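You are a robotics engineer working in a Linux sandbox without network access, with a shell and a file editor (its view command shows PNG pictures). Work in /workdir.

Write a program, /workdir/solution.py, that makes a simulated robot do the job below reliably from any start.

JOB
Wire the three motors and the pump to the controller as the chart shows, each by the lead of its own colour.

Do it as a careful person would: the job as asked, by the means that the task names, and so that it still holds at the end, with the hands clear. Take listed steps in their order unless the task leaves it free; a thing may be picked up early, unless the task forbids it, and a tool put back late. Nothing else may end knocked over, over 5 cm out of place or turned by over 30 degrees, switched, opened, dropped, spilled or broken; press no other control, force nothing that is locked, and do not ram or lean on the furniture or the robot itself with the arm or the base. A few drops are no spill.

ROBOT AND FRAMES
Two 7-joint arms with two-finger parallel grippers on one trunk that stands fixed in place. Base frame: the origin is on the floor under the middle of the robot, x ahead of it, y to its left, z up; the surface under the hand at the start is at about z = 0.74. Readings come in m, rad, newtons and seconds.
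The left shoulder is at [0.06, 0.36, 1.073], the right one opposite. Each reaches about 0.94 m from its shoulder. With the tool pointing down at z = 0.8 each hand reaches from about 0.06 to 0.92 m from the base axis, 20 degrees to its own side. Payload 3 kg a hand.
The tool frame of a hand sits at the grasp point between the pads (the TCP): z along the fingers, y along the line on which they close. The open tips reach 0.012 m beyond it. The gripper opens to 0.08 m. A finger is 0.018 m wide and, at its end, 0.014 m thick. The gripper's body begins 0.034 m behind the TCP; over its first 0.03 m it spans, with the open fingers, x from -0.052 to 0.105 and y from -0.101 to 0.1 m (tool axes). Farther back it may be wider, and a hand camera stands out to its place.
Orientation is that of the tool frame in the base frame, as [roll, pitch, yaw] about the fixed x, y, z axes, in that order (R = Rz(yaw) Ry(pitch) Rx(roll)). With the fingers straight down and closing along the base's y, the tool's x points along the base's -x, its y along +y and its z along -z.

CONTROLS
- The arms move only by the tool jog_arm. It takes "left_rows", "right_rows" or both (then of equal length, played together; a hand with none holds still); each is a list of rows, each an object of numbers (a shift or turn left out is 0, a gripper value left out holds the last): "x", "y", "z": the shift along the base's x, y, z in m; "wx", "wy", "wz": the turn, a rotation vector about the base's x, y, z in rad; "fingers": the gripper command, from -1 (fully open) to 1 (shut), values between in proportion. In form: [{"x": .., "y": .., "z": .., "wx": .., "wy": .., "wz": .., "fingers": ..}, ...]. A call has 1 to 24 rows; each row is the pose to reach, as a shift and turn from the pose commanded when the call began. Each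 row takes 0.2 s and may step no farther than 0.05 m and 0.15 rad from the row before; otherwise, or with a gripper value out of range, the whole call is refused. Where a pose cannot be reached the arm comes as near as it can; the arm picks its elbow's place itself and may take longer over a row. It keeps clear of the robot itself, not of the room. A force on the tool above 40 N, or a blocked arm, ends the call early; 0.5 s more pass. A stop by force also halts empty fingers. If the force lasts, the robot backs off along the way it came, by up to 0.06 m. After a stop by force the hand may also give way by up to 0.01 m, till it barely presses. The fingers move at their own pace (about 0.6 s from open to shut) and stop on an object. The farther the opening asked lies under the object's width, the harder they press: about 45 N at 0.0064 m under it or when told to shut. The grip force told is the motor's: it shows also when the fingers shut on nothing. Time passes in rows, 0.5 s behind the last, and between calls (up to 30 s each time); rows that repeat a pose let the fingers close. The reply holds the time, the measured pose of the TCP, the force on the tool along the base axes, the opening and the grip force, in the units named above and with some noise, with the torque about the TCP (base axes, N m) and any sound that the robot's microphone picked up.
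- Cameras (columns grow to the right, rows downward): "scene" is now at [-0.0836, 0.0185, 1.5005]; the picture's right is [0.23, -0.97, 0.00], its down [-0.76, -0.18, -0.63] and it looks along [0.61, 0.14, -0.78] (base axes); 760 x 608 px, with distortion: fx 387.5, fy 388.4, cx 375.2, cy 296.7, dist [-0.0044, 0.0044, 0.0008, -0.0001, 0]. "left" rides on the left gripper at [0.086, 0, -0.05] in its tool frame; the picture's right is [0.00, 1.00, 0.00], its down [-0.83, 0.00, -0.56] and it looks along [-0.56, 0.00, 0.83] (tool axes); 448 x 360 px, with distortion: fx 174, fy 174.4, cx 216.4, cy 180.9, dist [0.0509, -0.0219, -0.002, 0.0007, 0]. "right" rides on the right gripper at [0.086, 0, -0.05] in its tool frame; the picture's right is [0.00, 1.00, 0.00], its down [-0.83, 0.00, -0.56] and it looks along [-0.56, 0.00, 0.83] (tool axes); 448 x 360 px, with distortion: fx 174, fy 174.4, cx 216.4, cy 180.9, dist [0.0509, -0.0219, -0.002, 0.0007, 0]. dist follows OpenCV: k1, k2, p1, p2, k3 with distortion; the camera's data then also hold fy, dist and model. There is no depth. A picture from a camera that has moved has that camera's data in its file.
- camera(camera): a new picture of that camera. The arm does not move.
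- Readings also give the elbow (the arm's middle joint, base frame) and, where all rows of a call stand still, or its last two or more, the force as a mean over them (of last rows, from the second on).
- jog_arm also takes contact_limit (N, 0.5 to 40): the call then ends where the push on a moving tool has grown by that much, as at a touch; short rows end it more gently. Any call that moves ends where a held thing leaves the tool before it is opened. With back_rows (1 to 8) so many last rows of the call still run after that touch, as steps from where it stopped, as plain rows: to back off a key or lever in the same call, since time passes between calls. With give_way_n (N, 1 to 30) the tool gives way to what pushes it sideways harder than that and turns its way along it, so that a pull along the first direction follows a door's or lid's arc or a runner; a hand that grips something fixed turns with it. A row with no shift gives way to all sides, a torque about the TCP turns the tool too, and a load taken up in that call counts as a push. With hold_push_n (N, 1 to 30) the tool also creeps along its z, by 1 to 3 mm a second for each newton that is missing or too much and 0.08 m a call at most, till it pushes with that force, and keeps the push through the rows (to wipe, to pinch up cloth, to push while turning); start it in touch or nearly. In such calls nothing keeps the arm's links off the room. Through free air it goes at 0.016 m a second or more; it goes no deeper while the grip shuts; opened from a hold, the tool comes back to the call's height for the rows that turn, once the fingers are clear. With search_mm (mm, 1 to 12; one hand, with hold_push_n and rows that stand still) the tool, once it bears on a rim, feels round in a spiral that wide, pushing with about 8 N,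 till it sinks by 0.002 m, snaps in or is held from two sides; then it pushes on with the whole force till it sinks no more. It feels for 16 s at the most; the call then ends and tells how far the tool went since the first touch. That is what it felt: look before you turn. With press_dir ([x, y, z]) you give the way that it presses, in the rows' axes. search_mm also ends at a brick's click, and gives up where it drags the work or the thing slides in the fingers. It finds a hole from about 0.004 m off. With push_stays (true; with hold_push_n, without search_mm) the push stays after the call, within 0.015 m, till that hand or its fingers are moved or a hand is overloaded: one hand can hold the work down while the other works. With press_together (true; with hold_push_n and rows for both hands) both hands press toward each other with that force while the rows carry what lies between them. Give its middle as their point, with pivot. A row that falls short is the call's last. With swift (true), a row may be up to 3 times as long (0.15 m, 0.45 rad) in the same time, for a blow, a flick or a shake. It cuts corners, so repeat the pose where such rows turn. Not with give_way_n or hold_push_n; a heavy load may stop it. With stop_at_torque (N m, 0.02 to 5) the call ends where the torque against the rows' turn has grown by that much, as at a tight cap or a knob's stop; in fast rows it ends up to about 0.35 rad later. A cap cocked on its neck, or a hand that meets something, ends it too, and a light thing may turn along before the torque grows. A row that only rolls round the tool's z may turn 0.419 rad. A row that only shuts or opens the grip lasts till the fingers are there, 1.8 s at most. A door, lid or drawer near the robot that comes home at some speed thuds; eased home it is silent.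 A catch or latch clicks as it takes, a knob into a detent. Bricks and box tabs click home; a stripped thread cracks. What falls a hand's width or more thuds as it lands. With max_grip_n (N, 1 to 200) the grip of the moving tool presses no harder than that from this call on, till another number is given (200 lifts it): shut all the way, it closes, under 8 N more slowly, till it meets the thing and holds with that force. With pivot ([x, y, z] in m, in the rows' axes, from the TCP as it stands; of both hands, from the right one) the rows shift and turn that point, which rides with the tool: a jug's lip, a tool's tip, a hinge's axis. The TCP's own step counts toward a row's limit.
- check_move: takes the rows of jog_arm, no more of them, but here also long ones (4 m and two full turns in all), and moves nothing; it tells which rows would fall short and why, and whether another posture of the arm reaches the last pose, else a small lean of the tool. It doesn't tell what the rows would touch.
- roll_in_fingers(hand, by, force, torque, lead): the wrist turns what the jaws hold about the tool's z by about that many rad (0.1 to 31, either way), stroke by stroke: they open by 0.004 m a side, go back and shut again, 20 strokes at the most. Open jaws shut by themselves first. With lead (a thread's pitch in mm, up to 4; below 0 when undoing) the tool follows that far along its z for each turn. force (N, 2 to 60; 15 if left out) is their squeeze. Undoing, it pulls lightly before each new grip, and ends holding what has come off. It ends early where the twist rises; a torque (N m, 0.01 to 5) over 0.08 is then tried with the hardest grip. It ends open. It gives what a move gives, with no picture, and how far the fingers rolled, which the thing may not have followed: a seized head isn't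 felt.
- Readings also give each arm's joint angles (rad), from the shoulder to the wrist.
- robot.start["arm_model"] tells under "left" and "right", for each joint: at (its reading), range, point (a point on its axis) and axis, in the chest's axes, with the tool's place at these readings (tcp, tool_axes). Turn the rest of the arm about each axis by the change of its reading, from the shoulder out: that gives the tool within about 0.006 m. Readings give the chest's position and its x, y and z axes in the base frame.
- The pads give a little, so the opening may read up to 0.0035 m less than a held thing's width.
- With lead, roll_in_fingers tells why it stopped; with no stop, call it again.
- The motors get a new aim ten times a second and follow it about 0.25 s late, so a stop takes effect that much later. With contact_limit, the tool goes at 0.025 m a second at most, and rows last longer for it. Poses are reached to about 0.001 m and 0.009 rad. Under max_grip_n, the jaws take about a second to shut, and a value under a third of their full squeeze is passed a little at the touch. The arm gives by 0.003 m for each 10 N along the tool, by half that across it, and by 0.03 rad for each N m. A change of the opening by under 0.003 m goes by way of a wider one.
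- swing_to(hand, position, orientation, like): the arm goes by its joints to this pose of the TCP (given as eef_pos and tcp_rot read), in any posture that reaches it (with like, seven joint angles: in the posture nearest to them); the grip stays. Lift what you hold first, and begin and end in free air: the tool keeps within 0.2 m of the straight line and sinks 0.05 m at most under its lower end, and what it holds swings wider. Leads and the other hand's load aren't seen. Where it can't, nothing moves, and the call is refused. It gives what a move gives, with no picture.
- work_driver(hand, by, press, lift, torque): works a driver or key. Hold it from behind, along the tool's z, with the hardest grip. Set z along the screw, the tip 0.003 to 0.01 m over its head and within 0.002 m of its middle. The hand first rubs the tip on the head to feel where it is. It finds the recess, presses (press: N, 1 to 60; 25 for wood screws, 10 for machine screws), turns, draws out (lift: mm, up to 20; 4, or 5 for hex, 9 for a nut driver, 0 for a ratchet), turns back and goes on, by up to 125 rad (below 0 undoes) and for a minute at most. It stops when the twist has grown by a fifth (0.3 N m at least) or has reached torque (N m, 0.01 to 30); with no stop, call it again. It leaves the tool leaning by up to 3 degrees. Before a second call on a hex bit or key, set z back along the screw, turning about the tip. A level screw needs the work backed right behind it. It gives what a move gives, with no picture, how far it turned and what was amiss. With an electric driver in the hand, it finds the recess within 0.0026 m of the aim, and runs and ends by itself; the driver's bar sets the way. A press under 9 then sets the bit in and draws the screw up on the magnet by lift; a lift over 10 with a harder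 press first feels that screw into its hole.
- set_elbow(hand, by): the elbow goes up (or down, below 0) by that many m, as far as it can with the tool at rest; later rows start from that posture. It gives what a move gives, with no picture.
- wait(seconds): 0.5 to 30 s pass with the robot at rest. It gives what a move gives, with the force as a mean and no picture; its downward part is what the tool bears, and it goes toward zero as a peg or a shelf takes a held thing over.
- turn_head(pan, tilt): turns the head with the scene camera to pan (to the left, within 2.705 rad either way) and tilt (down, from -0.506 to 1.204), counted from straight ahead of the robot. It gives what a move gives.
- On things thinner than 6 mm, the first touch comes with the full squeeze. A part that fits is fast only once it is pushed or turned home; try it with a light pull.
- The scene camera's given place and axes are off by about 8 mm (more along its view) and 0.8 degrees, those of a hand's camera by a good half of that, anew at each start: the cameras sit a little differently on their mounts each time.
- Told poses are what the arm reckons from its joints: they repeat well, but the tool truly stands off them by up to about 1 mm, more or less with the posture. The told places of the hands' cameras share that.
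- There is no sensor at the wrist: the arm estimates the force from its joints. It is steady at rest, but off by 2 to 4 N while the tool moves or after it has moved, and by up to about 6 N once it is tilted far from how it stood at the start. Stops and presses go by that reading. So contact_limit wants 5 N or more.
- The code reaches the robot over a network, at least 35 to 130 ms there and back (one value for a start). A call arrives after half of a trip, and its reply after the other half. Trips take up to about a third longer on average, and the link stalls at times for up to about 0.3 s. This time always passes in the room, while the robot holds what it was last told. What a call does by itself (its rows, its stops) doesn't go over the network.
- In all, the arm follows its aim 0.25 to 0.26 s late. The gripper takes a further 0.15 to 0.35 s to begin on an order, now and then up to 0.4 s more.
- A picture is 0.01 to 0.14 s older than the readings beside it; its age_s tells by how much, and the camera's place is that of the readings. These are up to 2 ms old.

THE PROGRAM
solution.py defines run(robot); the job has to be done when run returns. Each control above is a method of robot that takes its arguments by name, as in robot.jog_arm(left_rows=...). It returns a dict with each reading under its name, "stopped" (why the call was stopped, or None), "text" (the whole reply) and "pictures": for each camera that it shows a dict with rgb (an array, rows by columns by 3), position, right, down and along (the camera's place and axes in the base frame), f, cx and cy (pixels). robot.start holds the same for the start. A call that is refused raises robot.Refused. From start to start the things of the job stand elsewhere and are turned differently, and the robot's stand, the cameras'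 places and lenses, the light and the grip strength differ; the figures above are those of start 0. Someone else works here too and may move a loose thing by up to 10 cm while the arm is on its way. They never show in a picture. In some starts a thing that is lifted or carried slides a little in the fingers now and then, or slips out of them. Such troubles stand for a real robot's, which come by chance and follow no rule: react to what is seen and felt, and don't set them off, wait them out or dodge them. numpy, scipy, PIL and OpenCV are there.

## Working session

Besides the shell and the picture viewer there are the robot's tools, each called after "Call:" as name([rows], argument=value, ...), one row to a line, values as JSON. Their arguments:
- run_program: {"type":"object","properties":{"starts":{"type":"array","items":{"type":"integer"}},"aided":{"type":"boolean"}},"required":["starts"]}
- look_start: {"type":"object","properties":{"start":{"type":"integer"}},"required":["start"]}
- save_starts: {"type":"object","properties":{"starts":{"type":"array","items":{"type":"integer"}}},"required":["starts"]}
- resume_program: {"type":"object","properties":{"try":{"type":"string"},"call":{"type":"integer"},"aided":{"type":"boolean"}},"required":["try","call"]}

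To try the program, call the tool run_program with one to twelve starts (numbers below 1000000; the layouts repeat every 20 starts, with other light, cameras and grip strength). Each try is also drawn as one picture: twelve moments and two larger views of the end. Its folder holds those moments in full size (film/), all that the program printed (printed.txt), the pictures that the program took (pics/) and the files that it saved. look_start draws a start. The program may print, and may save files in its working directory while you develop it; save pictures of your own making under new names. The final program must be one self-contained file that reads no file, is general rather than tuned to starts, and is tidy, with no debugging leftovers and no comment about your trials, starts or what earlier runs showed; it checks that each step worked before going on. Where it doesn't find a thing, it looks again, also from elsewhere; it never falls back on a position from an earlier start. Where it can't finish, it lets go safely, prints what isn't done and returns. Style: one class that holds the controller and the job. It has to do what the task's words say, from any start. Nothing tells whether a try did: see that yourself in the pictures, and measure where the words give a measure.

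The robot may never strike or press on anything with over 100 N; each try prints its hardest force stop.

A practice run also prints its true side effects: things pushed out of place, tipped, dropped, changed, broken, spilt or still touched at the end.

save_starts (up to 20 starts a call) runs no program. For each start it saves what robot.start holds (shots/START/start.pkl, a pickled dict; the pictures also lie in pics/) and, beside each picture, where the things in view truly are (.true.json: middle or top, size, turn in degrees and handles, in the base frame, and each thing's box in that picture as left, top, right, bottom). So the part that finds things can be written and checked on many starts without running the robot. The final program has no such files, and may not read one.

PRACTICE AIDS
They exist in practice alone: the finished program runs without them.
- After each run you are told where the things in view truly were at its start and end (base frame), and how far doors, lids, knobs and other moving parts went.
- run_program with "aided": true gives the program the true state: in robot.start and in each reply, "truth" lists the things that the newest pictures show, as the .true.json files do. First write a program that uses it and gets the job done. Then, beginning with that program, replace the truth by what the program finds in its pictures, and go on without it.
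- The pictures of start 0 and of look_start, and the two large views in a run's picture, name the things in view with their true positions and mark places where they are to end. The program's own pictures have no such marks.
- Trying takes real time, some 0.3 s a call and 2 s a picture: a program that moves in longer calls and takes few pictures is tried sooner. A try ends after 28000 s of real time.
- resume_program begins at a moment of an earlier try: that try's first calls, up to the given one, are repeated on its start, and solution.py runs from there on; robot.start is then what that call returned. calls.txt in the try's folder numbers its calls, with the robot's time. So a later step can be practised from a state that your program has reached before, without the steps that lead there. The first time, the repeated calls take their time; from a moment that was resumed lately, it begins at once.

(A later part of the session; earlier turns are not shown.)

```bash
cd /workdir && ls runs/080_start495/pics | awk 'NR>0' | grep png | tr '\n' ' ' | cut -c1-3000; cat rv.py; cat src/a_vision.py
```

```text
000_left.png 000_right.png 000_scene.png 006_left.png 011_right.png 015_right.png 020_right.png 027_right.png 033_right.png 037_right.png 041_right.png 050_left.png 055_left.png 061_left.png 065_left.png 069_left.png 075_left.png 079_left.png 084_left.png 101_left.png 109_right.png 115_right.png 117_right.png 134_right.png 140_right.png 147_right.png 152_right.png 163_right.png 167_right.png 173_right.png 182_right.png 196_right.png 200_right.png 217_right.png 229_right.png 234_left.png 237_left.png 240_left.png 246_right.png 252_right.png 254_right.png 265_right.png 268_right.png 271_right.png 288_right.png 292_right.png 300_left.png 307_left.png 321_left.png 333_left.png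 339_left.png 342_left.png 351_left.png 356_left.png 375_left.png 394_left.png 399_left.png 404_left.png 416_left.png 419_left.png 422_left.png 425_left.png 428_left.png 432_right.png 438_left.png 443_left.png 448_left.png 453_left.png 458_left.png 463_left.png 469_left.png 472_left.png 478_right.png 486_left.png 492_left.png 497_left.png 502_left.png 505_left.png 508_left.png 511_left.png 514_left.png 521_right.png 527_left.png 532_left.png 535_left.png 538_left.png 
# raw pictures by file number: rv.py scale run:lo:hi
import sys,glob,os,cv2,numpy as np,json
sc=float(sys.argv[1]);ims=[]
for a in sys.argv[2:]:
    run,lo,hi=a.split(':')
    F=sorted(glob.glob(f'runs/{run}/pics/*.png'),key=lambda f:int(os.path.basename(f).split('_')[0]))[3:]
    cams=[l.split()[:2] for l in open(f'runs/{run}/calls.txt') if 'camera' in l]
    for f,c in zip(F,cams):
        n=int(c[0])
        if int(lo)<=n<=int(hi):
            im=cv2.imread(f)[::-1,::-1].astype(float);im=np.uint8(np.clip(im*140/np.percentile(im[...,2],70),0,255))
            im=cv2.resize(im,None,fx=sc,fy=sc,interpolation=cv2.INTER_AREA)
            j=json.load(open(f[:-4]+'.json'))
            cv2.putText(im,'#%d %ss %s %s'%(n,c[1][:-2],os.path.basename(f).split('_')[1][0],np.round(j['position'],2)),(3,14),0,.42,(255,0,255),1);ims.append(im)
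k=int(1400/ims[0].shape[1])
while len(ims)%k: ims.append(ims[0]*0)
cv2.imwrite('v/z.png',np.vstack([np.hstack(ims[i:i+k]) for i in range(0,len(ims),k)]))
"""Wire the three motors and the pump to the controller, each by the lead of its own colour.

The chart joins every device to the controller socket of the same colour. The program
measures the eight sockets with the hand cameras, calibrating these on the way, and then
takes the plugs one at a time: look, grasp, check the grasp, push home until it snaps.
A plug that cannot be grasped squarely where it lies is first laid where it can, and one
that lies rolled on its edge is turned over with the help of the other hand. At the end
every socket is inspected, and a plug that does not look seated is pressed in again.

A tool pose is the array [x, y, z, yaw, tilt]: at yaw 0 the hand's camera looks along the
base's x, and a positive tilt swings the fingertips ahead. A plug's own x points along its
nose and its y across its width. Lengths are in metres and angles in radians.
"""
import itertools
from contextlib import suppress
from functools import partial
from operator import attrgetter
from types import SimpleNamespace as Record

import cv2
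import numpy as np
from scipy.optimize import least_squares
from scipy.spatial.distance import cdist
from scipy.spatial.transform import Rotation

COLOURS = ("red", "blue", "yellow", "green")
SIDE = {"left": 1, "right": -1}
UP = np.array([0.0, 0.0, 1.0])
ORIGIN = Record(centre=np.zeros(3), axes=np.eye(3))

# The parts, as boxes given by their lowest and highest corner.
BODY = np.array([[-0.012, -0.009, -0.007], [0.012, 0.009, 0.007]])
NOSE = np.array([[0.012, -0.006, -0.003], [0.021, 0.006, 0.003]])
BOOT = np.array([[-0.021, -0.003, -0.003], [-0.012, 0.003, 0.003]])
TAIL = np.array([[-0.08, -0.006, -0.005], [-0.012, 0.006, 0.003]])
FRAME = np.array([[0.0, -0.0131, -0.0111], [0.0, 0.0131, 0.0111]])
SEATED = np.array([[-0.045, -0.009, -0.007], [0.0, 0.009, 0.007]])
DEVICES = np.array([[[-0.012, -0.33, 0.0], [0.3, 0.33, 0.006]], [[0.0, -0.32, 0.0], [0.3, 0.32, 0.075]],
                    [[0.0, -0.09, 0.0], [0.3, 0.09, 0.086]], [[0.045, -0.32, 0.0], [0.3, 0.32, 0.096]],
                    [[0.085, -1.0, 0.0], [0.3, 1.0, 1.0]]])
WORK_AREA = np.array([[-0.32, -0.4, 0.007], [0.0, 0.5, 0.007]])
FINGER_FRONT = np.array([0.009, 0.0, 0.0])
BENCH_Z = 0.74
SOCKET_HEIGHT = 0.045
LOOK_HEIGHT = 0.095
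TRAVEL_HEIGHT = 0.105
CLEAR_HEIGHT = 0.18  # above any loop that a cable can stand up in
LEAD_LENGTH = 0.5
WOOD = np.array([1.0, 0.83, 0.60])
COVER_AJAR, COVER_HOME = 0.75, 1.1  # see mouth_cover

# Limits on the work with any one lead.
PATIENCE = 5  # fruitless steps before stronger measures are taken
STEPS_PER_TURN = 10  # steps before the other leads get their turn
STEPS_PER_INSPECTION = 6
MOST_STEPS = 20
MOST_LIFTS = 3


# ---------------------------------------------------------------- geometry

def wrapped(angle):
    return (angle + np.pi) % (2 * np.pi) - np.pi


def heading(yaw):
    return np.array([np.cos(yaw), np.sin(yaw), 0.0])


def yaw_of(vector):
    return np.arctan2(vector[1], vector[0])


def turned(yaw, pitch=0.0, roll=0.0):
    return Rotation.from_euler("xyz", [roll, pitch, yaw]).as_matrix()


def tool_axes(pose):
    return turned(pose[3], -pose[4]) * [-1, 1, -1]


def shifted(pose, shift):
    return np.r_[pose[:3] + shift, pose[3:]]


def corners(box):
    return np.array(list(itertools.product(*box.T)))


def in_world(thing, points):
    return thing.centre + points @ thing.axes.T


def in_frame(thing, points):
    return (points - thing.centre) @ thing.axes


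def nudged(thing, change):
    """A copy of a thing, shifted and turned by six numbers in its own axes."""
    axes = thing.axes @ Rotation.from_rotvec(change[3:]).as_matrix()
    return Record(**{**vars(thing), "centre": in_world(thing, change[:3]), "axes": axes})


def carried(thing, old, new):
    """A copy of a thing that rode along while a frame went from its old place to a new one."""
    return Record(**{**vars(thing), "centre": in_world(new, in_frame(old, thing.centre)),
                     "axes": new.axes @ old.axes.T @ thing.axes})


def turn_between(one, other):
    """The rotation vector that turns one thing's axes into another's, in the axes of the first."""
    return Rotation.from_matrix(one.axes.T @ other.axes).as_rotvec()


def apart(one, other):
    return np.linalg.norm(one.centre - other.centre)


def bend_of(plug):
    """About where the lead of a lying plug doubles back."""
    return plug.centre - LEAD_LENGTH / 2 * heading(plug.yaw)


def box_distance(box, points):
    return np.linalg.norm(points - np.clip(points, box[0], box[1]), axis=-1)


def lattice(box, spacing):
    """Points that fill a box."""
    ticks = [np.linspace(a, b, int(np.ceil((b - a) / spacing)) + 1) for a, b in np.transpose(box)]
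    return np.stack(np.meshgrid(*ticks, indexing="ij"), -1).reshape(-1, 3)


# ---------------------------------------------------------------- pictures

def camera_frame(picture):
    axes = np.transpose([picture["right"], picture["down"], picture["along"]])
    return Record(centre=np.array(picture["position"], float), axes=Rotation.from_matrix(axes).as_matrix())


def project(view, points):
    seen = in_frame(view, points)
    depth = np.maximum(seen[..., 2], 1e-3)
    x, y = np.clip(seen[..., 0] / depth, -5, 5), np.clip(seen[..., 1] / depth, -5, 5)
    r2 = np.minimum(x * x + y * y, 3.0)
    k1, k2, p1, p2, k3 = view.dist
    gain = 1 + r2 * (k1 + r2 * (k2 + r2 * k3))
    bent = np.stack([x * gain + 2 * p1 * x * y + p2 * (r2 + 2 * x * x),
                     y * gain + 2 * p2 * x * y + p1 * (r2 + 2 * y * y)], -1)
    return bent * np.diag(view.matrix)[:2] + view.matrix[:2, 2]


def ray(view, pixel):
    flat = cv2.undistortPoints(np.array([[pixel]], float), view.matrix, view.dist).ravel()
    return view.axes @ np.r_[flat, 1.0]


def sample(image, pixels):
    """The image's values at a two-dimensional array of pixels; 0 outside it."""
    return cv2.remap(image, pixels.astype(np.float32), None, cv2.INTER_LINEAR)


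def ramp(value, zero, one):
    return np.clip((value - zero) / (one - zero), 0, 1)


def disc(size):
    return cv2.getStructuringElement(cv2.MORPH_ELLIPSE, (size, size))


def wood_colour(rgb):
    """The colour of the bench in a picture."""
    hue, sat, value = cv2.split(cv2.cvtColor(rgb, cv2.COLOR_RGB2HSV))
    wooden = (hue > 20) & (hue < 50) & (sat > 0.27) & (sat < 0.6) & (value > 0.25)
    return np.median(rgb[wooden], axis=0) if wooden.sum() > 500 else 0.55 * WOOD


def colour_layers(rgb):
    """How much each pixel looks like a lead, the bench, a pale nose or a dark part."""
    hue, sat, value = cv2.split(cv2.cvtColor(cv2.GaussianBlur(rgb, (0, 0), 0.7), cv2.COLOR_RGB2HSV))
    value = value / float(wood_colour(rgb)[0])

    def near(middle, span):
        return ramp(np.abs((hue - middle + 180) % 360 - 180), span + 4, span - 4)

    vivid = ramp(sat * value, 0.07, 0.15)
    layers = {"red": np.minimum(near(357, 18), ramp(sat, 0.38, 0.52)),
              "blue": np.minimum(near(222, 28), ramp(sat, 0.28, 0.44)),
              "green": np.minimum(near(132, 45), ramp(sat, 0.26, 0.42)),
              "yellow": np.minimum(near(47, 12), ramp(sat * hue / 60, 0.36, 0.48))}
    layers = {colour: np.minimum(layer, vivid) for colour, layer in layers.items()}
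    layers["lead"] = np.max(list(layers.values()), axis=0)
    plain = 1 - layers["lead"]
    layers["rich"] = ramp(sat, 0.5, 0.6) * vivid
    layers["pale"] = ramp(sat, 0.33, 0.18) * ramp(value, 0.45, 0.7)
    layers["dark"] = ramp(value, 0.7, 0.45) * plain
    layers["wood"] = near(35, 16) * ramp(sat, 0.15, 0.25) * ramp(value, 0.3, 0.42) * plain
    layers["seen"] = np.ones_like(plain)
    return layers


def silhouette(view, thing, shape, grow):
    """A mask of the picture where a convex part of a thing is, grown by so many pixels."""
    pixels = np.int32(np.round(8 * project(view, in_world(thing, shape))))
    mask = cv2.fillConvexPoly(np.zeros(view.rgb.shape[:2], np.uint8), cv2.convexHull(pixels), 1, shift=3)
    return np.float32(cv2.dilate(mask, np.ones((2 * grow + 1,) * 2, np.uint8)))


def outline(view, thing, shape):
    """Evenly spaced points on a convex part's outline, and its normals there in the picture."""
    pixels = project(view, in_world(thing, shape))
    hull = cv2.convexHull(np.float32(pixels), returnPoints=False).ravel()
    hull = np.r_[hull, hull[0]]
    edges = np.diff(pixels[hull], axis=0)
    lengths = np.linalg.norm(edges, axis=1) + 1e-9
    marks = np.r_[0, np.cumsum(lengths)]
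    stops = np.linspace(0, marks[-1], int(np.clip(marks[-1] / 2, 8, 80)) + 2)[1:-1]
    points = np.transpose([np.interp(stops, marks, column) for column in shape[hull].T])
    normals = edges[:, ::-1] * [1, -1] / lengths[:, None]
    return points, normals[np.searchsorted(marks, stops) - 1]


def outline_hits(view, thing, shape, layer, reach, hidden=None):
    """Where a layer of the picture has the edge that belongs to each point of an outline."""
    points, normals = outline(view, thing, shape)
    start = project(view, in_world(thing, points))
    shown = np.ones(len(start), bool) if hidden is None else sample(hidden, start[None])[0] < 0.5

    def across(image, steps):
        return sample(image, start[:, None] + steps[..., None] * normals[:, None])

    steps = np.arange(-reach, reach + 1.5, 0.25)
    inside = across(view.layers[layer], steps[None]) > 0.5
    gaps = np.where(inside[:, :-1] & ~inside[:, 1:], np.abs(steps[:-1] - 0.5), np.inf)
    offsets = steps[gaps.argmin(1)] - 0.25
    for _ in range(3):
        window = offsets[:, None] + np.linspace(-2, 2, 17)
        profile = across(view.rgb, window)
        outer = profile[:, -3:].mean(1, keepdims=True)
        contrast = profile[:, :3].mean(1, keepdims=True) - outer
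        filled = ((profile - outer) * contrast).sum(2) / ((contrast ** 2).sum(2) + 1e-6)
        offsets = offsets + 4.25 * (np.clip(filled, 0, 1).mean(1) - 0.5)
    hits = start + offsets[:, None] * normals
    found = shown & np.isfinite(gaps.min(1)) & (np.abs(offsets) < reach)
    found &= across(view.layers["seen"], window).min(1) > 0.99
    return Record(points=points[found], normals=normals[found], pixels=hits[found], tried=shown.sum())


def edge_misses(view, thing, hits):
    return ((project(view, in_world(thing, hits.points)) - hits.pixels) * hits.normals).sum(1)


def tempered(misses, scale):
    """Residuals in which outliers count for little."""
    return np.sign(misses) * np.sqrt(np.log1p((misses / scale) ** 2))


def plug_shapes():
    """The plug's rounded body, its nose and its tapering boot as sets of points."""
    rounding = np.array([way for way in itertools.product((-1, 0, 1), repeat=3) if any(way)])
    rounding = 0.0012 * rounding / np.linalg.norm(rounding, axis=1, keepdims=True)
    body = (corners(BODY - 0.0012 * np.sign(BODY))[:, None] + rounding).reshape(-1, 3)
    boot = [[x, radius * np.cos(angle), radius * np.sin(angle)]
            for x, radius in ((-0.012, 0.0038), (-0.021, 0.0026)) for angle in np.radians(range(0, 360, 30))]
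    return body, corners(NOSE), np.array(boot)


def fit_plug(view, plug, freedom, roll=0.0):
    """Move a plug, rolled so far in its frame, until its outlines fit the picture; `fit` is the share that does."""
    change, freedom = np.zeros(6), np.array(freedom)
    body, nose, boot = (shape @ turned(0, 0, roll).T for shape in plug_shapes())
    parts = [(boot, "dark"), (body, plug.colour), (nose, "pale")]
    if in_frame(plug, view.centre)[0] > 0:
        parts.reverse()

    def misses(change, all_hits):
        moved = nudged(plug, change * freedom)
        return np.concatenate([edge_misses(view, moved, hits) for hits in all_hits])

    for reach in (5, 3, 1.5):
        moved = nudged(plug, change * freedom)
        all_hits, nearer = [], np.zeros_like(view.layers["seen"])
        for shape, layer in parts:
            all_hits.append(outline_hits(view, moved, shape, layer, reach, hidden=nearer))
            nearer += silhouette(view, moved, shape, 1)
        change = least_squares(lambda x: np.r_[tempered(misses(x, all_hits), reach / 2), x], change).x
    fitted = nudged(plug, change * freedom)
    fitted.fit = (np.abs(misses(change, all_hits)) < 0.8).sum() / sum(hits.tried for hits in all_hits)
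    return fitted


def fit_seated_plug(view, home):
    """The plug that a picture from above shows in a socket, be it home or a little way out."""
    starts = (nudged(home, np.r_[depth, np.zeros(5)]) for depth in (0.002, 0, -0.002, -0.004, -0.006))
    fits = (fit_plug(view, start, [0.002, 0.003, 0.0005, 0.01, 0.03, 0.15]) for start in starts)
    return max(fits, key=attrgetter("fit"))


def mouth_cover(view, plug):
    """The strength of colour over a socket's mouth as a share of its frame's.

    A plug that is home hides the dark mouth and gives more than 1; one that is ajar shows a
    little of its pale nose and gives less.
    """
    def chroma(left, up, width, height):
        patch = lattice([[0, -width / 2, -height / 2], [0, width / 2, height / 2]], 0.001) + [BODY[1, 0], left, up]
        return sample(strength, project(view, in_world(plug, patch[None])))

    strength = np.ptp(view.rgb, axis=2) * view.layers[plug.colour]
    frame = np.median([chroma(left, 0, 0.003, 0.016) for left in (0.0105, -0.0105)])
    mouth = min(chroma(left, up, 0.006, 0.002).mean() for left in (0.003, 0, -0.003) for up in (0.002, 0, -0.002))
    return mouth / (frame + 0.01)


def plug_stencil(axes, sight, size):
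    """Weights on the lead, pale and dark layers that a plug leaves in a millimetre plan."""
    def shadow(box):
        points = corners(box) @ axes.T
        flat = (points - np.outer(points[:, 2] / sight[2], sight))[:, 1::-1] * 1000 + size // 2
        image = np.zeros((size, size), np.uint8)
        return cv2.fillConvexPoly(image, cv2.convexHull(np.int32(np.round(flat * 8))), 1, shift=3) > 0

    body, nose, boot = shadow(BODY - 0.0004 * np.sign(BODY)), shadow(NOSE), shadow(BOOT)
    if axes[:, 0] @ sight < 0:
        body, boot = body & ~nose, boot & ~body
    else:
        body, nose = body & ~boot, nose & ~body
    rim = (cv2.dilate(np.uint8(body), np.ones((7, 7), np.uint8)) > 0) & ~body
    return np.dstack([body / body.sum() - 0.5 * rim / rim.sum(),
                      0.5 * (nose - 0.5 * boot) / max(nose.sum(), 50),
                      0.3 * (boot - 0.2 * nose) / max(boot.sum(), 30)]).astype(np.float32)


def plan_of(view, colour, grid):
    """A lead's own, the pale and the dark layer on a millimetre grid, bridged under other cables."""
    pixels = project(view, grid)
    own, pale, dark, lead = (sample(view.layers[name], pixels) for name in (colour, "pale", "dark", "lead"))
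    crossed = cv2.dilate(lead - own, disc(31)) * cv2.dilate(sample(view.layers["rich"], pixels), disc(3))
    bridged = cv2.morphologyEx(own, cv2.MORPH_CLOSE, disc(17)) * np.maximum(crossed, cv2.dilate(lead - own, disc(5)))
    veiled = 0.45 * cv2.morphologyEx(lead - own, cv2.MORPH_TOPHAT, disc(11))
    return np.dstack([np.max([own, bridged, veiled], axis=0), pale, dark])


def match_plug(view, colour, near, span):
    """The lying plug that best explains the picture within span millimetres of a point."""
    size = 65
    ticks = np.arange(-(size // 2) - span, size // 2 + span + 1) / 1000
    grid = near + np.stack(np.meshgrid(ticks, ticks, [0.0], indexing="ij"), -1)[:, :, 0]
    plan = plan_of(view, colour, grid)

    def best_at(yaw):
        scores = cv2.matchTemplate(plan, plug_stencil(turned(yaw), near - view.centre, size), cv2.TM_CCORR)
        _, score, _, (column, row) = cv2.minMaxLoc(scores)
        return Record(colour=colour, centre=grid[row + size // 2, column + size // 2], axes=turned(yaw),
                      yaw=wrapped(yaw), score=score, view=view)

    rough = max(map(best_at, np.radians(np.arange(0, 360, 12))), key=attrgetter("score"))
    return max(map(best_at, rough.yaw + np.radians(np.arange(-8, 9, 2))), key=attrgetter("score"))


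def find_plugs(view, grid):
    """The plugs that lie within a millimetre grid of points at their height."""
    plugs = []
    for colour in COLOURS:
        mask = np.uint8(plan_of(view, colour, grid)[..., 0] > 0.5)
        thickness = cv2.distanceTransform(np.pad(mask, 1), cv2.DIST_L2, 5)[1:-1, 1:-1].copy()
        for _ in range(5):
            _, thickest, _, (column, row) = cv2.minMaxLoc(thickness)
            if thickest < 4.2:
                break
            cv2.circle(thickness, (column, row), 15, 0, -1)
            plugs.append(match_plug(view, colour, grid[row, column], 10))
    return plugs


def cable_runs(view, colour, grid):
    """Straight stretches of a cable that lie clear of other leads, each given as if a plug lay there."""
    pixels = project(view, grid - 0.004 * UP)
    own = grid[sample(view.layers[colour], pixels) > 0.5]
    others = grid[sample(view.layers["lead"] - view.layers[colour], pixels) > 0.5]
    runs = []
    for point in own[::15]:
        near = own[np.linalg.norm(own - point, axis=1) < 0.015]
        crowd = np.sum(np.linalg.norm(others - point, axis=1) < 0.015)
        _, spread, ways = np.linalg.svd((near - near.mean(0)) / np.sqrt(len(near)), full_matrices=False)
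        if len(near) > 60 and crowd < 5 and spread[1] < min(0.0035, spread[0] / 2):
            yaw = yaw_of(ways[0])
            runs.append(Record(colour=colour, centre=near.mean(0), axes=turned(yaw), yaw=yaw, view=view))
    return runs


def stray_cables(plug):
    """The leads in the plug's picture, less the plug itself and the cable right behind it."""
    own = sum(silhouette(plug.view, plug, corners(box), 3) for box in (BODY, TAIL))
    return plug.view.layers["lead"] - plug.view.layers[plug.colour] * np.minimum(own, 1)


def find_crossings(view, grid):
    """The places on a millimetre grid where one lead's cable hides a piece of another's."""
    pixels = project(view, grid - 0.004 * UP)
    plans = {colour: sample(view.layers[colour], pixels) for colour in COLOURS}
    crossings = []
    for lower in COLOURS:
        plugs = cv2.dilate(cv2.erode(np.uint8(plans[lower] > 0.4), disc(13)), disc(21))
        cable = np.uint8((plans[lower] > 0.17) > plugs)
        contours = cv2.findContours(cable, cv2.RETR_EXTERNAL, cv2.CHAIN_APPROX_NONE)[0]
        for one, other in itertools.combinations([contour[:, 0] for contour in contours if len(contour) > 30], 2):
            gaps = cdist(one, other)
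            i, j = np.unravel_index(gaps.argmin(), gaps.shape)
            between = np.linspace(one[i], other[j], 25)[None, 5:-5]
            crossings += [Record(upper=upper, lower=lower, centre=sample(grid, between)[0].mean(0)) for upper in COLOURS
                          if upper != lower and gaps[i, j] < 35 and sample(plans[upper], between).max() > 0.12]
    return crossings


def frame_blobs(view):
    """Coloured patches of a socket's size on a dark face."""
    blobs = []
    for colour in COLOURS:
        mask = np.uint8(view.layers[colour] > 0.5)
        for contour in cv2.findContours(mask, cv2.RETR_EXTERNAL, cv2.CHAIN_APPROX_NONE)[0]:
            if len(contour) < 12:
                continue
            patch = cv2.fillConvexPoly(np.zeros_like(mask), cv2.convexHull(contour), 1)
            rim = cv2.dilate(patch, np.ones((7, 7), np.uint8)) > cv2.dilate(patch, np.ones((3, 3), np.uint8))
            pixel = np.argwhere(patch).mean(0)[::-1]
            sight = ray(view, pixel)
            if view.layers["dark"][rim].mean() < 0.7 or sight[2] > -0.05:
                continue
            centre = view.centre + sight * (BENCH_Z + SOCKET_HEIGHT - view.centre[2]) / sight[2]
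            expected = cv2.convexHull(np.float32(project(view, centre + corners(FRAME))))
            shared = cv2.intersectConvexConvex(expected, np.float32(cv2.convexHull(contour)))[0]
            if shared > 0.35 * max(cv2.contourArea(expected), patch.sum()):
                blobs.append(Record(colour=colour, centre=centre, pixel=pixel))
    return blobs


def between_fingers(views, tool):
    """The pixel midway between the open fingertips, whose edges stand still in all of a hand's pictures.

    The tool frame belongs to the last picture.
    """
    slopes = [np.hypot(*np.gradient(view.rgb, axis=(0, 1))).sum(2) for view in views]
    strip = FINGER_FRONT + lattice([[0, -0.0625, -0.015], [0, 0.0625, 0.015]], 0.0005).reshape(251, -1, 3)
    edges = sample(np.float32(np.percentile(slopes, 25, axis=0)), project(views[-1], in_world(tool, strip)))
    shift = max(range(-40, 41), key=lambda rows: (edges * np.roll(edges[::-1], rows, axis=0)).sum())
    return project(views[-1], in_world(tool, FINGER_FRONT + [0, 0.0005 * shift / 2, 0]))


def adjust(views, tool, sockets):
    """Solve for a camera's error on its mount and for the sockets' places together."""
    middle = between_fingers(views, tool)
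    freedom = np.r_[[0.003] * 3, [0.006] * 3, [0.03] * 3 * len(sockets)]

    def state(x):
        x = x * freedom
        return ([nudged(view, x[:6]) for view in views],
                [nudged(socket, np.r_[shift, 0, 0, 0]) for socket, shift in zip(sockets, x[6:].reshape(-1, 3))])

    def blob_residuals(x, pairs):
        cameras, frames = state(x)
        misses = [project(cameras[i], frames[j].centre) - pixel for i, j, pixel in pairs]
        return np.r_[6 * tempered(np.ravel(misses), 4.0), x]

    def edge_residuals(x, pairs):
        cameras, frames = state(x)
        misses = [tempered(edge_misses(cameras[i], frames[j], hits), 0.6) for i, j, hits in pairs]
        aside = project(cameras[-1], in_world(tool, FINGER_FRONT)) - middle
        return np.concatenate(misses + [x, 10 * aside[:1]])

    pairs = [(i, j, blob.pixel) for i, view in enumerate(views) for blob in frame_blobs(view)
             for j, socket in enumerate(sockets)
             if blob.colour == socket.colour and np.linalg.norm(blob.centre - socket.centre) < 0.08]
    x = least_squares(blob_residuals, np.zeros(len(freedom)), args=(pairs,)).x
    for reach in (3, 1.5):
        cameras, frames = state(x)
        pairs = [(i, j, outline_hits(camera, frame, corners(FRAME), frame.colour, reach))
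                 for i, camera in enumerate(cameras) for j, frame in enumerate(frames)
                 if np.linalg.norm(frame.centre - camera.centre) < 0.33]
        pairs = [(i, j, hits) for i, j, hits in pairs if len(hits.points) > 0.6 * hits.tried]
        x = least_squares(edge_residuals, x, args=(pairs,), max_nfev=15).x
    sightings = [sum(j == index for _, j, _ in pairs) for index in range(len(sockets))]
    return (x * freedom)[:6], [frame.centre for frame in state(x)[1]], sightings
```

```bash
cd /workdir && cat src/b_control.py; sed -n 245,260p src/c_job.py
```

```text
# ---------------------------------------------------------------- the hand

# Points on the gripper's body, its camera and one finger, in the tool frame.
PALM = np.vstack([lattice([[-0.021, -0.102, -0.034], [0.021, 0.102, -0.034]], 0.012),
                  lattice([[-0.032, -0.104, -0.064], [0.032, 0.104, -0.064]], 0.07),
                  lattice([[-0.052, -0.016, -0.064], [-0.021, 0.016, -0.034]], 0.016),
                  lattice([[0.077, -0.012, -0.056], [0.095, 0.012, -0.044]], 0.012),
                  lattice([[0.033, -0.012, -0.059], [0.105, 0.012, -0.059]], 0.012)])
FINGER = np.vstack([lattice([[-0.009, 0.0, 0.0], [0.009, 0.014, 0.012]], 0.007),
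                    lattice([[-0.01, 0.0, -0.026], [0.01, 0.026, -0.013]], 0.013)])
FINGER_MIDLINE = np.vstack([np.linspace([0.009, 0.004, 0.003], [0.01, 0.017, -0.022], 25),
                            np.linspace([0.01, 0.017, -0.023], [0.01, 0.017, -0.034], 12)])
WRIST_RANGE = 2.85


def other_hand(hand):
    return "left" if hand == "right" else "right"


def both_fingers(points, opening):
    one = points + [0, opening / 2, 0]
    return np.vstack([one, one * [1, -1, 1]])


def tool_frame(pose):
    return Record(centre=pose[:3], axes=tool_axes(pose))


def is_clear(pose, opening, obstacles, margin=0.002):
    """Whether the hand at a pose keeps off all obstacles, given as pairs of a frame and a box."""
    points = in_world(tool_frame(pose), np.vstack([PALM, both_fingers(FINGER, opening)]))
    margins = margin + min(2 * margin, 0.003) * (np.arange(len(points)) < len(PALM))
    return all((box_distance(box, in_frame(thing, points)) > margins).all() for thing, box in obstacles)


def tip_depth(tilt):
    """How far the fingertips reach below the TCP."""
    return 0.012 * np.cos(tilt) + 0.009 * abs(np.sin(tilt))


def shoulder(hand):
    return np.array([0.06, 0.36 * SIDE[hand], 1.073])


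def spare_reach(hand, pose):
    """How much farther the arm could comfortably stretch at a pose."""
    along = tool_axes(pose)[:, 2]
    span = pose[:3] - 0.207 * along - shoulder(hand)
    across = np.linalg.norm(span - (span @ along) * along) - 0.088
    return 0.695 - np.hypot(across, span @ along)


def wrist_middle(hand, point):
    return yaw_of(point - shoulder(hand)) - 0.785 * SIDE[hand]


def wrist_yaw(hand, point, yaw):
    """The same direction as yaw within the wrist's range, or None."""
    turn = wrapped(yaw - wrist_middle(hand, point))
    return wrist_middle(hand, point) + turn if abs(turn) < WRIST_RANGE else None


def within_reach(hand, pose):
    """The pose, drawn toward the shoulder and turned back as far as need be."""
    for _ in range(100):
        if spare_reach(hand, pose) > 0:
            break
        pose = shifted(pose, 0.005 * heading(yaw_of(shoulder(hand) - pose[:3])))
    middle = wrist_middle(hand, pose[:3])
    return np.r_[pose[:3], np.clip(pose[3], middle - WRIST_RANGE, middle + WRIST_RANGE), pose[4]]


def make_grip(turn, skew, tilt, along, floor, opening, widths, cost):
    """A way to hold a lying plug.

    The tool is turned from the nose by `turn` plus `skew` and stands `along` the plug from
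    its middle, with the fingertips `floor` over the bench. The fingers come down at
    `opening`, and a good hold reads an opening within `widths`.
    """
    sweep = lattice([[-0.009, 0, 0.012], [0.009, 0.004 + opening / 2, 0.012]], 0.003)
    gap = lattice([[-0.009, -opening / 2, 0.012], [0.009, opening / 2, 0.012]], 0.002)
    return Record(turn=turn, skew=skew, tilt=tilt, along=along, floor=floor, opening=opening,
                  widths=widths, cost=cost, soles=both_fingers(sweep, 0.02), gap=gap)


def square_grips(skews=(0,), floors=(0.002,), openings=(0.034,), setbacks=(0,)):
    """Grips across the plug's width that leave its nose free, the best first."""
    grips = []
    stances = ((0, 0.18, 0), (0, 0.05, 0.3), (0, 0.3, 0.4), (0, 0.45, 3),
               (np.pi, -0.3, 0.8), (np.pi, -0.45, 1.6), (np.pi, -0.65, 4))
    for (turn, tilt, cost), skew, floor, opening, back in itertools.product(stances, skews, floors, openings, setbacks):
        along = -0.0035 - 0.009 * abs(np.sin(tilt)) - back
        cost += 5 * abs(skew) + (300 + 1000 * abs(tilt)) * (floor - 0.002) + 80 * (0.034 - opening) + 300 * abs(back)
        grips.append(make_grip(turn, skew, tilt, along, floor, opening, (0.0155, 0.0195), cost))
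    return sorted(grips, key=attrgetter("cost"))


def pinching_grips():
    """Grips that serve only to move a plug: by its length, or by two opposite corners."""
    grips = []
    for turn, tilt in itertools.product((np.pi / 2, -np.pi / 2), (0, 0.3, -0.3, 0.55, -0.55)):
        for skew, opening in itertools.product((0, 0.18, -0.18), (0.038, 0.031)):
            cost = 2 + abs(tilt) + 5 * abs(skew) + 60 * (0.038 - opening)
            grips.append(make_grip(turn, skew, tilt, 0, 0.0112 - 0.003 * abs(tilt), opening, (0.021, 0.035), cost))
        for skew, floor in itertools.product((0.5, -0.5, 0.7, -0.7), (0.002, 0.0045)):
            grips.append(make_grip(turn, skew, tilt, 0.004, floor, 0.052, (0.0155, 0.04), 4 + abs(tilt) + 200 * floor))
    return grips


def cable_grips():
    """Grips on a lying cable, the best first."""
    stances = itertools.product((0, np.pi), (0, 0.35, -0.35, 0.7, -0.7), (0, 0.25, -0.25))
    grips = [make_grip(turn, skew, tilt, 0, 0.001, 0.024 + 0.015 * abs(skew), (0.0015, 0.01), abs(skew) + abs(tilt))
             for turn, skew, tilt in stances]
    return sorted(grips, key=attrgetter("cost"))


def leans_badly(pitch, grip):
    """Whether a grip on a plug that lies at this pitch would make the hand lean badly at a socket."""
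    return pitch != 0 and (grip.turn not in (0, np.pi) or not 0.05 < abs(grip.tilt) + pitch < 0.6)


def grip_pose(hand, plug, grip):
    """The tool pose for a grip on a level plug, or None where the arm cannot take it."""
    point = plug.centre + grip.along * heading(plug.yaw) + (grip.floor + tip_depth(grip.tilt) + BODY[0, 2]) * UP
    yaw = wrist_yaw(hand, point, plug.yaw + grip.turn + grip.skew)
    if yaw is not None and spare_reach(hand, np.r_[point, yaw, grip.tilt]) > 0:
        return np.r_[point, yaw, grip.tilt]
    return None


PLAIN_GRIPS = square_grips()
NARROW_GRIP = square_grips(openings=(0.023,))[0]
SQUARE_GRIPS = square_grips((0, 0.17, -0.17, 0.3, -0.3), (0.002, 0.005), (0.034, 0.028, 0.024), (0, 0.0025, -0.002))
CARRYING_GRIPS = sorted(SQUARE_GRIPS + pinching_grips(), key=attrgetter("cost"))
CABLE_GRIPS = cable_grips()


class Wiring:
    """The arms' controller and the wiring job."""

    def __init__(self, robot):
        self.robot = robot
        self.reply = robot.start
        self.pose = {hand: np.zeros(5) for hand in SIDE}
        self.axes = {}
        self.camera = {}
        for hand in SIDE:
            self.adopt_measured(hand)
            self.camera[hand] = carried(camera_frame(robot.start["pictures"][hand]), self.tool(hand), ORIGIN)
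        self.mount = dict.fromkeys(SIDE, np.zeros(6))
        self.balance = {}
        self.latched = 0
        self.popped = False
        self.stand = None
        self.inward = None
        self.grid = None
        self.sockets = []
        self.active = None
        self.plugs = []
        self.overview = None
        self.crossings = []
        self.steps = dict.fromkeys(COLOURS, 0)
        self.trouble = dict.fromkeys(COLOURS, 0)
        self.lifts_left = dict.fromkeys(COLOURS, MOST_LIFTS)
        self.overlaps = set()
        self.held_pitch = 0.0
        self.current = None
        self.misses = []

    # ------------------------------------------------------------ control

    def take(self, reply):
        """Keep a reply's readings, and count the plugs heard to snap in or to pop out."""
        self.reply = {**self.reply, **reply}
        sounds = " ".join(line for line in reply["text"].splitlines() if line.startswith("heard"))
        self.popped |= "pop" in sounds
        self.latched += sounds.count("snap") - sounds.count("pop")
        return reply

    def tool(self, hand):
        """The measured tool frame."""
        return Record(centre=np.array(self.reply[hand + "_eef_pos"]),
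                      axes=Rotation.from_euler("xyz", self.reply[hand + "_tcp_rot"]).as_matrix())

    def opening(self, hand):
        return self.reply[hand + "_opening"]

    def adopt_measured(self, hand):
        tool = self.tool(hand)
        ahead, yaw = -tool.axes[:, 0], self.pose[hand][3]
        self.pose[hand] = np.r_[tool.centre, yaw + wrapped(yaw_of(ahead) - yaw), np.arcsin(ahead[2])]
        self.axes[hand] = tool.axes

    def jog(self, hand, poses, opening=None, spin=0.0, **options):
        """Play poses, spun about the tool's own axis, as the rows of one call; true if the arm got to the last."""
        rows, turn = [], Rotation.identity()
        for pose in poses:
            step = (Rotation.from_matrix(tool_axes(pose) @ turned(spin) @ self.axes[hand].T) * turn.inv()).as_rotvec()
            turn = Rotation.from_rotvec(step * 0.145 / max(np.linalg.norm(step), 0.145)) * turn
            values = np.r_[pose[:3] - self.pose[hand][:3], turn.as_rotvec()].tolist()
            rows.append(dict(zip(("x", "y", "z", "wx", "wy", "wz"), values)))
            if opening is not None:
                rows[-1]["fingers"] = float(np.clip(1 - opening / 0.04, -1, 1))
        self.take(self.robot.jog_arm(**{hand + "_rows": rows}, **options))
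        if self.reply["stopped"] or "hold_push_n" in options or "out of reach" in self.reply["text"]:
            self.adopt_measured(hand)
        else:
            self.pose[hand], self.axes[hand] = np.array(poses[-1]), turn.as_matrix() @ self.axes[hand]
        return not self.reply["stopped"] and np.linalg.norm((self.pose[hand] - poses[-1])[:3]) < 0.005

    def move(self, hand, *waypoints, speed=0.2, **options):
        """Go through the waypoints in straight lines; true if nothing stopped the arm."""
        poses = [self.pose[hand]]
        for goal in waypoints:
            change = goal - poses[-1]
            rows = max(np.linalg.norm(change[:3]) / (0.2 * speed), np.linalg.norm(change[3:]) / 0.12, 1)
            poses += list(np.linspace(poses[-1], goal, int(np.ceil(rows)) + 1)[1:])
        return all(self.jog(hand, poses[first:first + 22], **options) for first in range(1, len(poses), 22))

    def settle(self):
        self.take(self.robot.wait(seconds=0.5))

    def is_off(self, hand):
        """Whether the measured pose differs noticeably from the one asked for."""
        tool = self.tool(hand)
        return (np.linalg.norm(tool.centre - self.pose[hand][:3]) > 0.0007
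                or Rotation.from_matrix(tool.axes.T @ self.axes[hand]).magnitude() > 0.01)

    def glide(self, hand, *waypoints, **options):
        """A move through free air that ends at rest and on its goal."""
        if not self.move(hand, *waypoints, **options):
            return False
        if self.is_off(hand):
            self.settle()
        if self.is_off(hand):
            self.adopt_measured(hand)
            return self.move(hand, waypoints[-1], speed=0.05)
        return True

    def travel(self, hand, goal, height=TRAVEL_HEIGHT, **options):
        """Go to a pose by a way that keeps above the leads and the devices."""
        start = self.pose[hand]
        way = [np.r_[pose[:2], max(pose[2], BENCH_Z + height), pose[3:]] for pose in (start, goal)]
        return self.glide(hand, *way, goal, **options)

    def rise(self, hand, height, **options):
        return self.glide(hand, shifted(self.pose[hand], height * UP), speed=0.06, **options)

    def grip(self, hand, opening):
        return self.jog(hand, [self.pose[hand]], opening)

    def is_twisted(self, hand):
        """Whether the upper arm or the forearm has rolled far from its easy posture."""
        angles = self.reply[hand + "_joint angles"]
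        return max(abs(angles[2]), abs(angles[4])) > 1.3

    def untwist(self, hand, pose):
        """Swing an arm that is high in the air to a pose, into its easy posture, if the robot can."""
        orientation = Rotation.from_matrix(tool_axes(pose)).as_euler("xyz")
        with suppress(self.robot.Refused):
            self.take(self.robot.swing_to(hand=hand, position=pose[:3].tolist(), orientation=orientation.tolist(),
                                          like=list(map(float, self.robot.start[hand + "_joint angles"]))))
            self.pose[hand] = pose
            self.adopt_measured(hand)

    def park(self, hand):
        """Take an empty hand aside, and untwist its arm there."""
        pose = np.array([0.36, 0.58 * SIDE[hand], BENCH_Z + 0.27, 0, 0])
        was_twisted = self.is_twisted(hand)
        self.travel(hand, pose, CLEAR_HEIGHT)
        if was_twisted or self.is_twisted(hand):
            self.untwist(hand, pose)

    def use(self, hand):
        """Give the bench to one hand."""
        if self.active != hand:
            self.park(other_hand(hand))
            self.active = hand

    def look(self, hand):
        """A picture by a hand's camera, which is placed by the tool's reading so that the two agree."""
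        picture = self.take(self.robot.camera(camera=hand))["pictures"][hand]
        rgb = picture["rgb"].astype(np.float32) / 255
        if hand not in self.balance:
            gains = WOOD / wood_colour(rgb)
            self.balance[hand] = np.float32(gains / gains[1])
        rgb *= self.balance[hand]
        matrix = np.array([[picture["f"], 0, picture["cx"]],
                           [0, picture.get("fy", picture["f"]), picture["cy"]], [0, 0, 1.0]])
        view = Record(rgb=rgb, layers=colour_layers(rgb), matrix=matrix,
                      dist=np.array(picture.get("dist", np.zeros(5)), float), **vars(self.camera[hand]))
        return nudged(carried(view, ORIGIN, self.tool(hand)), self.mount[hand])

    def look_from(self, hand, pose):
        """A picture from about a pose: from nearer if it is out of reach, from higher if a device is in the way."""
        if self.is_twisted(hand):
            self.park(hand)
        pose = within_reach(hand, pose)
        while self.stand and pose[2] < BENCH_Z + 0.12 and not is_clear(pose, 0.08, self.devices(), 0.008):
            pose = shifted(pose, 0.005 * UP)
        self.travel(hand, pose, np.clip(pose[2] - BENCH_Z, TRAVEL_HEIGHT, CLEAR_HEIGHT), opening=0.08)
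        self.settle()
        return self.look(hand)

    # ------------------------------------------------------------ the sockets

    def at_stand(self, gap, left, height, yaw=0.0, tilt=0.0):
        """A tool pose by its gap to the sockets' faces, its place along them and its height."""
        point = in_world(self.stand, np.array([-gap, left, height]))
        return np.r_[point, yaw + yaw_of(self.stand.axes[:, 0]), tilt]

    def set_stand(self):
        """Lay the stand's frame on the bench under the sockets, with x leading into them."""
        centres = np.array([socket.centre for socket in self.sockets])
        slope = np.polyfit(centres[:, 1], centres[:, 0], 1)[0]
        self.stand = Record(centre=centres.mean(0) - SOCKET_HEIGHT * UP, axes=turned(-np.arctan(slope)))
        self.inward = self.stand.axes[:, 0]
        points = lattice(WORK_AREA, 0.001)
        self.grid = in_world(self.stand, points.reshape(len(np.unique(points[:, 0])), -1, 3))
        for socket in self.sockets:
            socket.axes = self.stand.axes

    @staticmethod
    def socket_row(blobs):
        """Two sockets of each colour among the blobs that stand in one row, from right to left."""
        centres = np.array([blob.centre for blob in blobs])
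        row = []
        for a, b in itertools.combinations(centres, 2):
            if abs(a[1] - b[1]) > max(0.2, 2 * abs(a[0] - b[0])):
                off = np.abs((centres - a) @ heading(yaw_of(b - a) + np.pi / 2))
                row = max(row, [blob for blob, miss in zip(blobs, off) if miss < 0.03], key=len)
        sockets = []
        for colour in COLOURS:
            rest = np.array([blob.centre for blob in row if blob.colour == colour])
            for _ in range(2):
                if not len(rest):
                    return []
                gaps = np.abs(rest[:, 1, None] - rest[:, 1])
                gaps = gaps[(gaps < 0.025).sum(1).argmax()]
                sockets.append(Record(colour=colour, centre=np.median(rest[gaps < 0.025], axis=0),
                                      places={}, laid=None, pushed=False, filled=False, proud=False, cover=0.0))
                rest = rest[gaps > 0.06]
        return sorted(sockets, key=lambda socket: socket.centre[1])

    def find_stand(self):
        blobs = []
        for x, y, height in ((0.47, 0.16, 0.17), (0.53, 0.24, 0.15), (0.42, 0.05, 0.15), (0.55, 0.05, 0.2)):
            for hand, side in SIDE.items():
                self.use(hand)
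                blobs += frame_blobs(self.look_from(hand, np.array([x, side * y, BENCH_Z + height, 0, 0.45])))
            self.sockets = self.socket_row(blobs)
            if self.sockets:
                self.set_stand()
                return True
        return False

    def measure_sockets(self, hand):
        """Calibrate a hand's camera and measure the sockets that this hand can serve."""
        self.use(hand)
        side = SIDE[hand]
        ordered = self.sockets[::side]
        outer = np.mean([in_frame(self.stand, socket.centre)[1] for socket in ordered[6:]])
        views = []
        for aside in (0.0, 0.03, -0.03):
            for gap, left, height, yaw, tilt in (
                    (0.10, outer, 0.13, 0, 0.1), (0.08, outer, 0.09, -0.3 * side, 0.45),
                    (0.09, 0.07 * side, 0.12, -0.8 * side, 0.25), (0.08, 0, 0.085, 0, 0.5),
                    (0.07, 0, 0.13, 0, -0.1), (0.09, -0.04 * side, 0.12, 0.8 * side, 0.25)):
                views.append(self.look_from(hand, self.at_stand(gap, left + aside, height, yaw, tilt)))
            mount, centres, sightings = adjust(views, self.tool(hand), ordered)
            if min(sightings[2:]) >= 2:
                self.mount[hand] = mount
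                for socket, centre in zip(ordered[2:], centres[2:]):
                    socket.places[hand] = centre
                return True
        return False

    def survey_stand(self):
        for _ in range(2):
            self.mount = dict.fromkeys(self.mount, np.zeros(6))
            if self.find_stand() and all(self.measure_sockets(hand) for hand in ("right", "left")):
                for socket in self.sockets:
                    socket.centre = np.mean(list(socket.places.values()), axis=0)
                self.set_stand()
                return True
        return False

            grasp, before = self.plan_grasp(plug, socket, like=grasp), grasp
            if not grasp or (grasp.hand == before.hand and abs(grasp.pose[3] - before.pose[3]) < 1):
                break
        return grasp

    def draw_out(self, plug, grasp):
        """Lift a grasped plug in such a way that cables lying on its nose or its tail slide off."""
        nose, hand = heading(plug.yaw), grasp.hand
        brushed = (grasp.pose - grasp.entry)[:3] @ nose
        spine = project(plug.view, in_world(plug, lattice([[-0.045, 0, 0.005], [0.022, 0, 0.005]], 0.002)[None]))
        crossed = sample(stray_cables(plug), spine)[0] > 0.5
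        shifts = [0.01 * UP]
        if brushed > 0.005 or crossed[-9:].any():
            shifts += [0.01 * UP - (max(brushed, 0) + 0.02) * nose]
        shifts += [shifts[-1] + 0.045 * UP]
        if brushed < -0.005 or crossed[:20].any():
```

```bash
cd /workdir && python3 rv.py 1.5 080_start495:350:372
```

```text
(no output)
```

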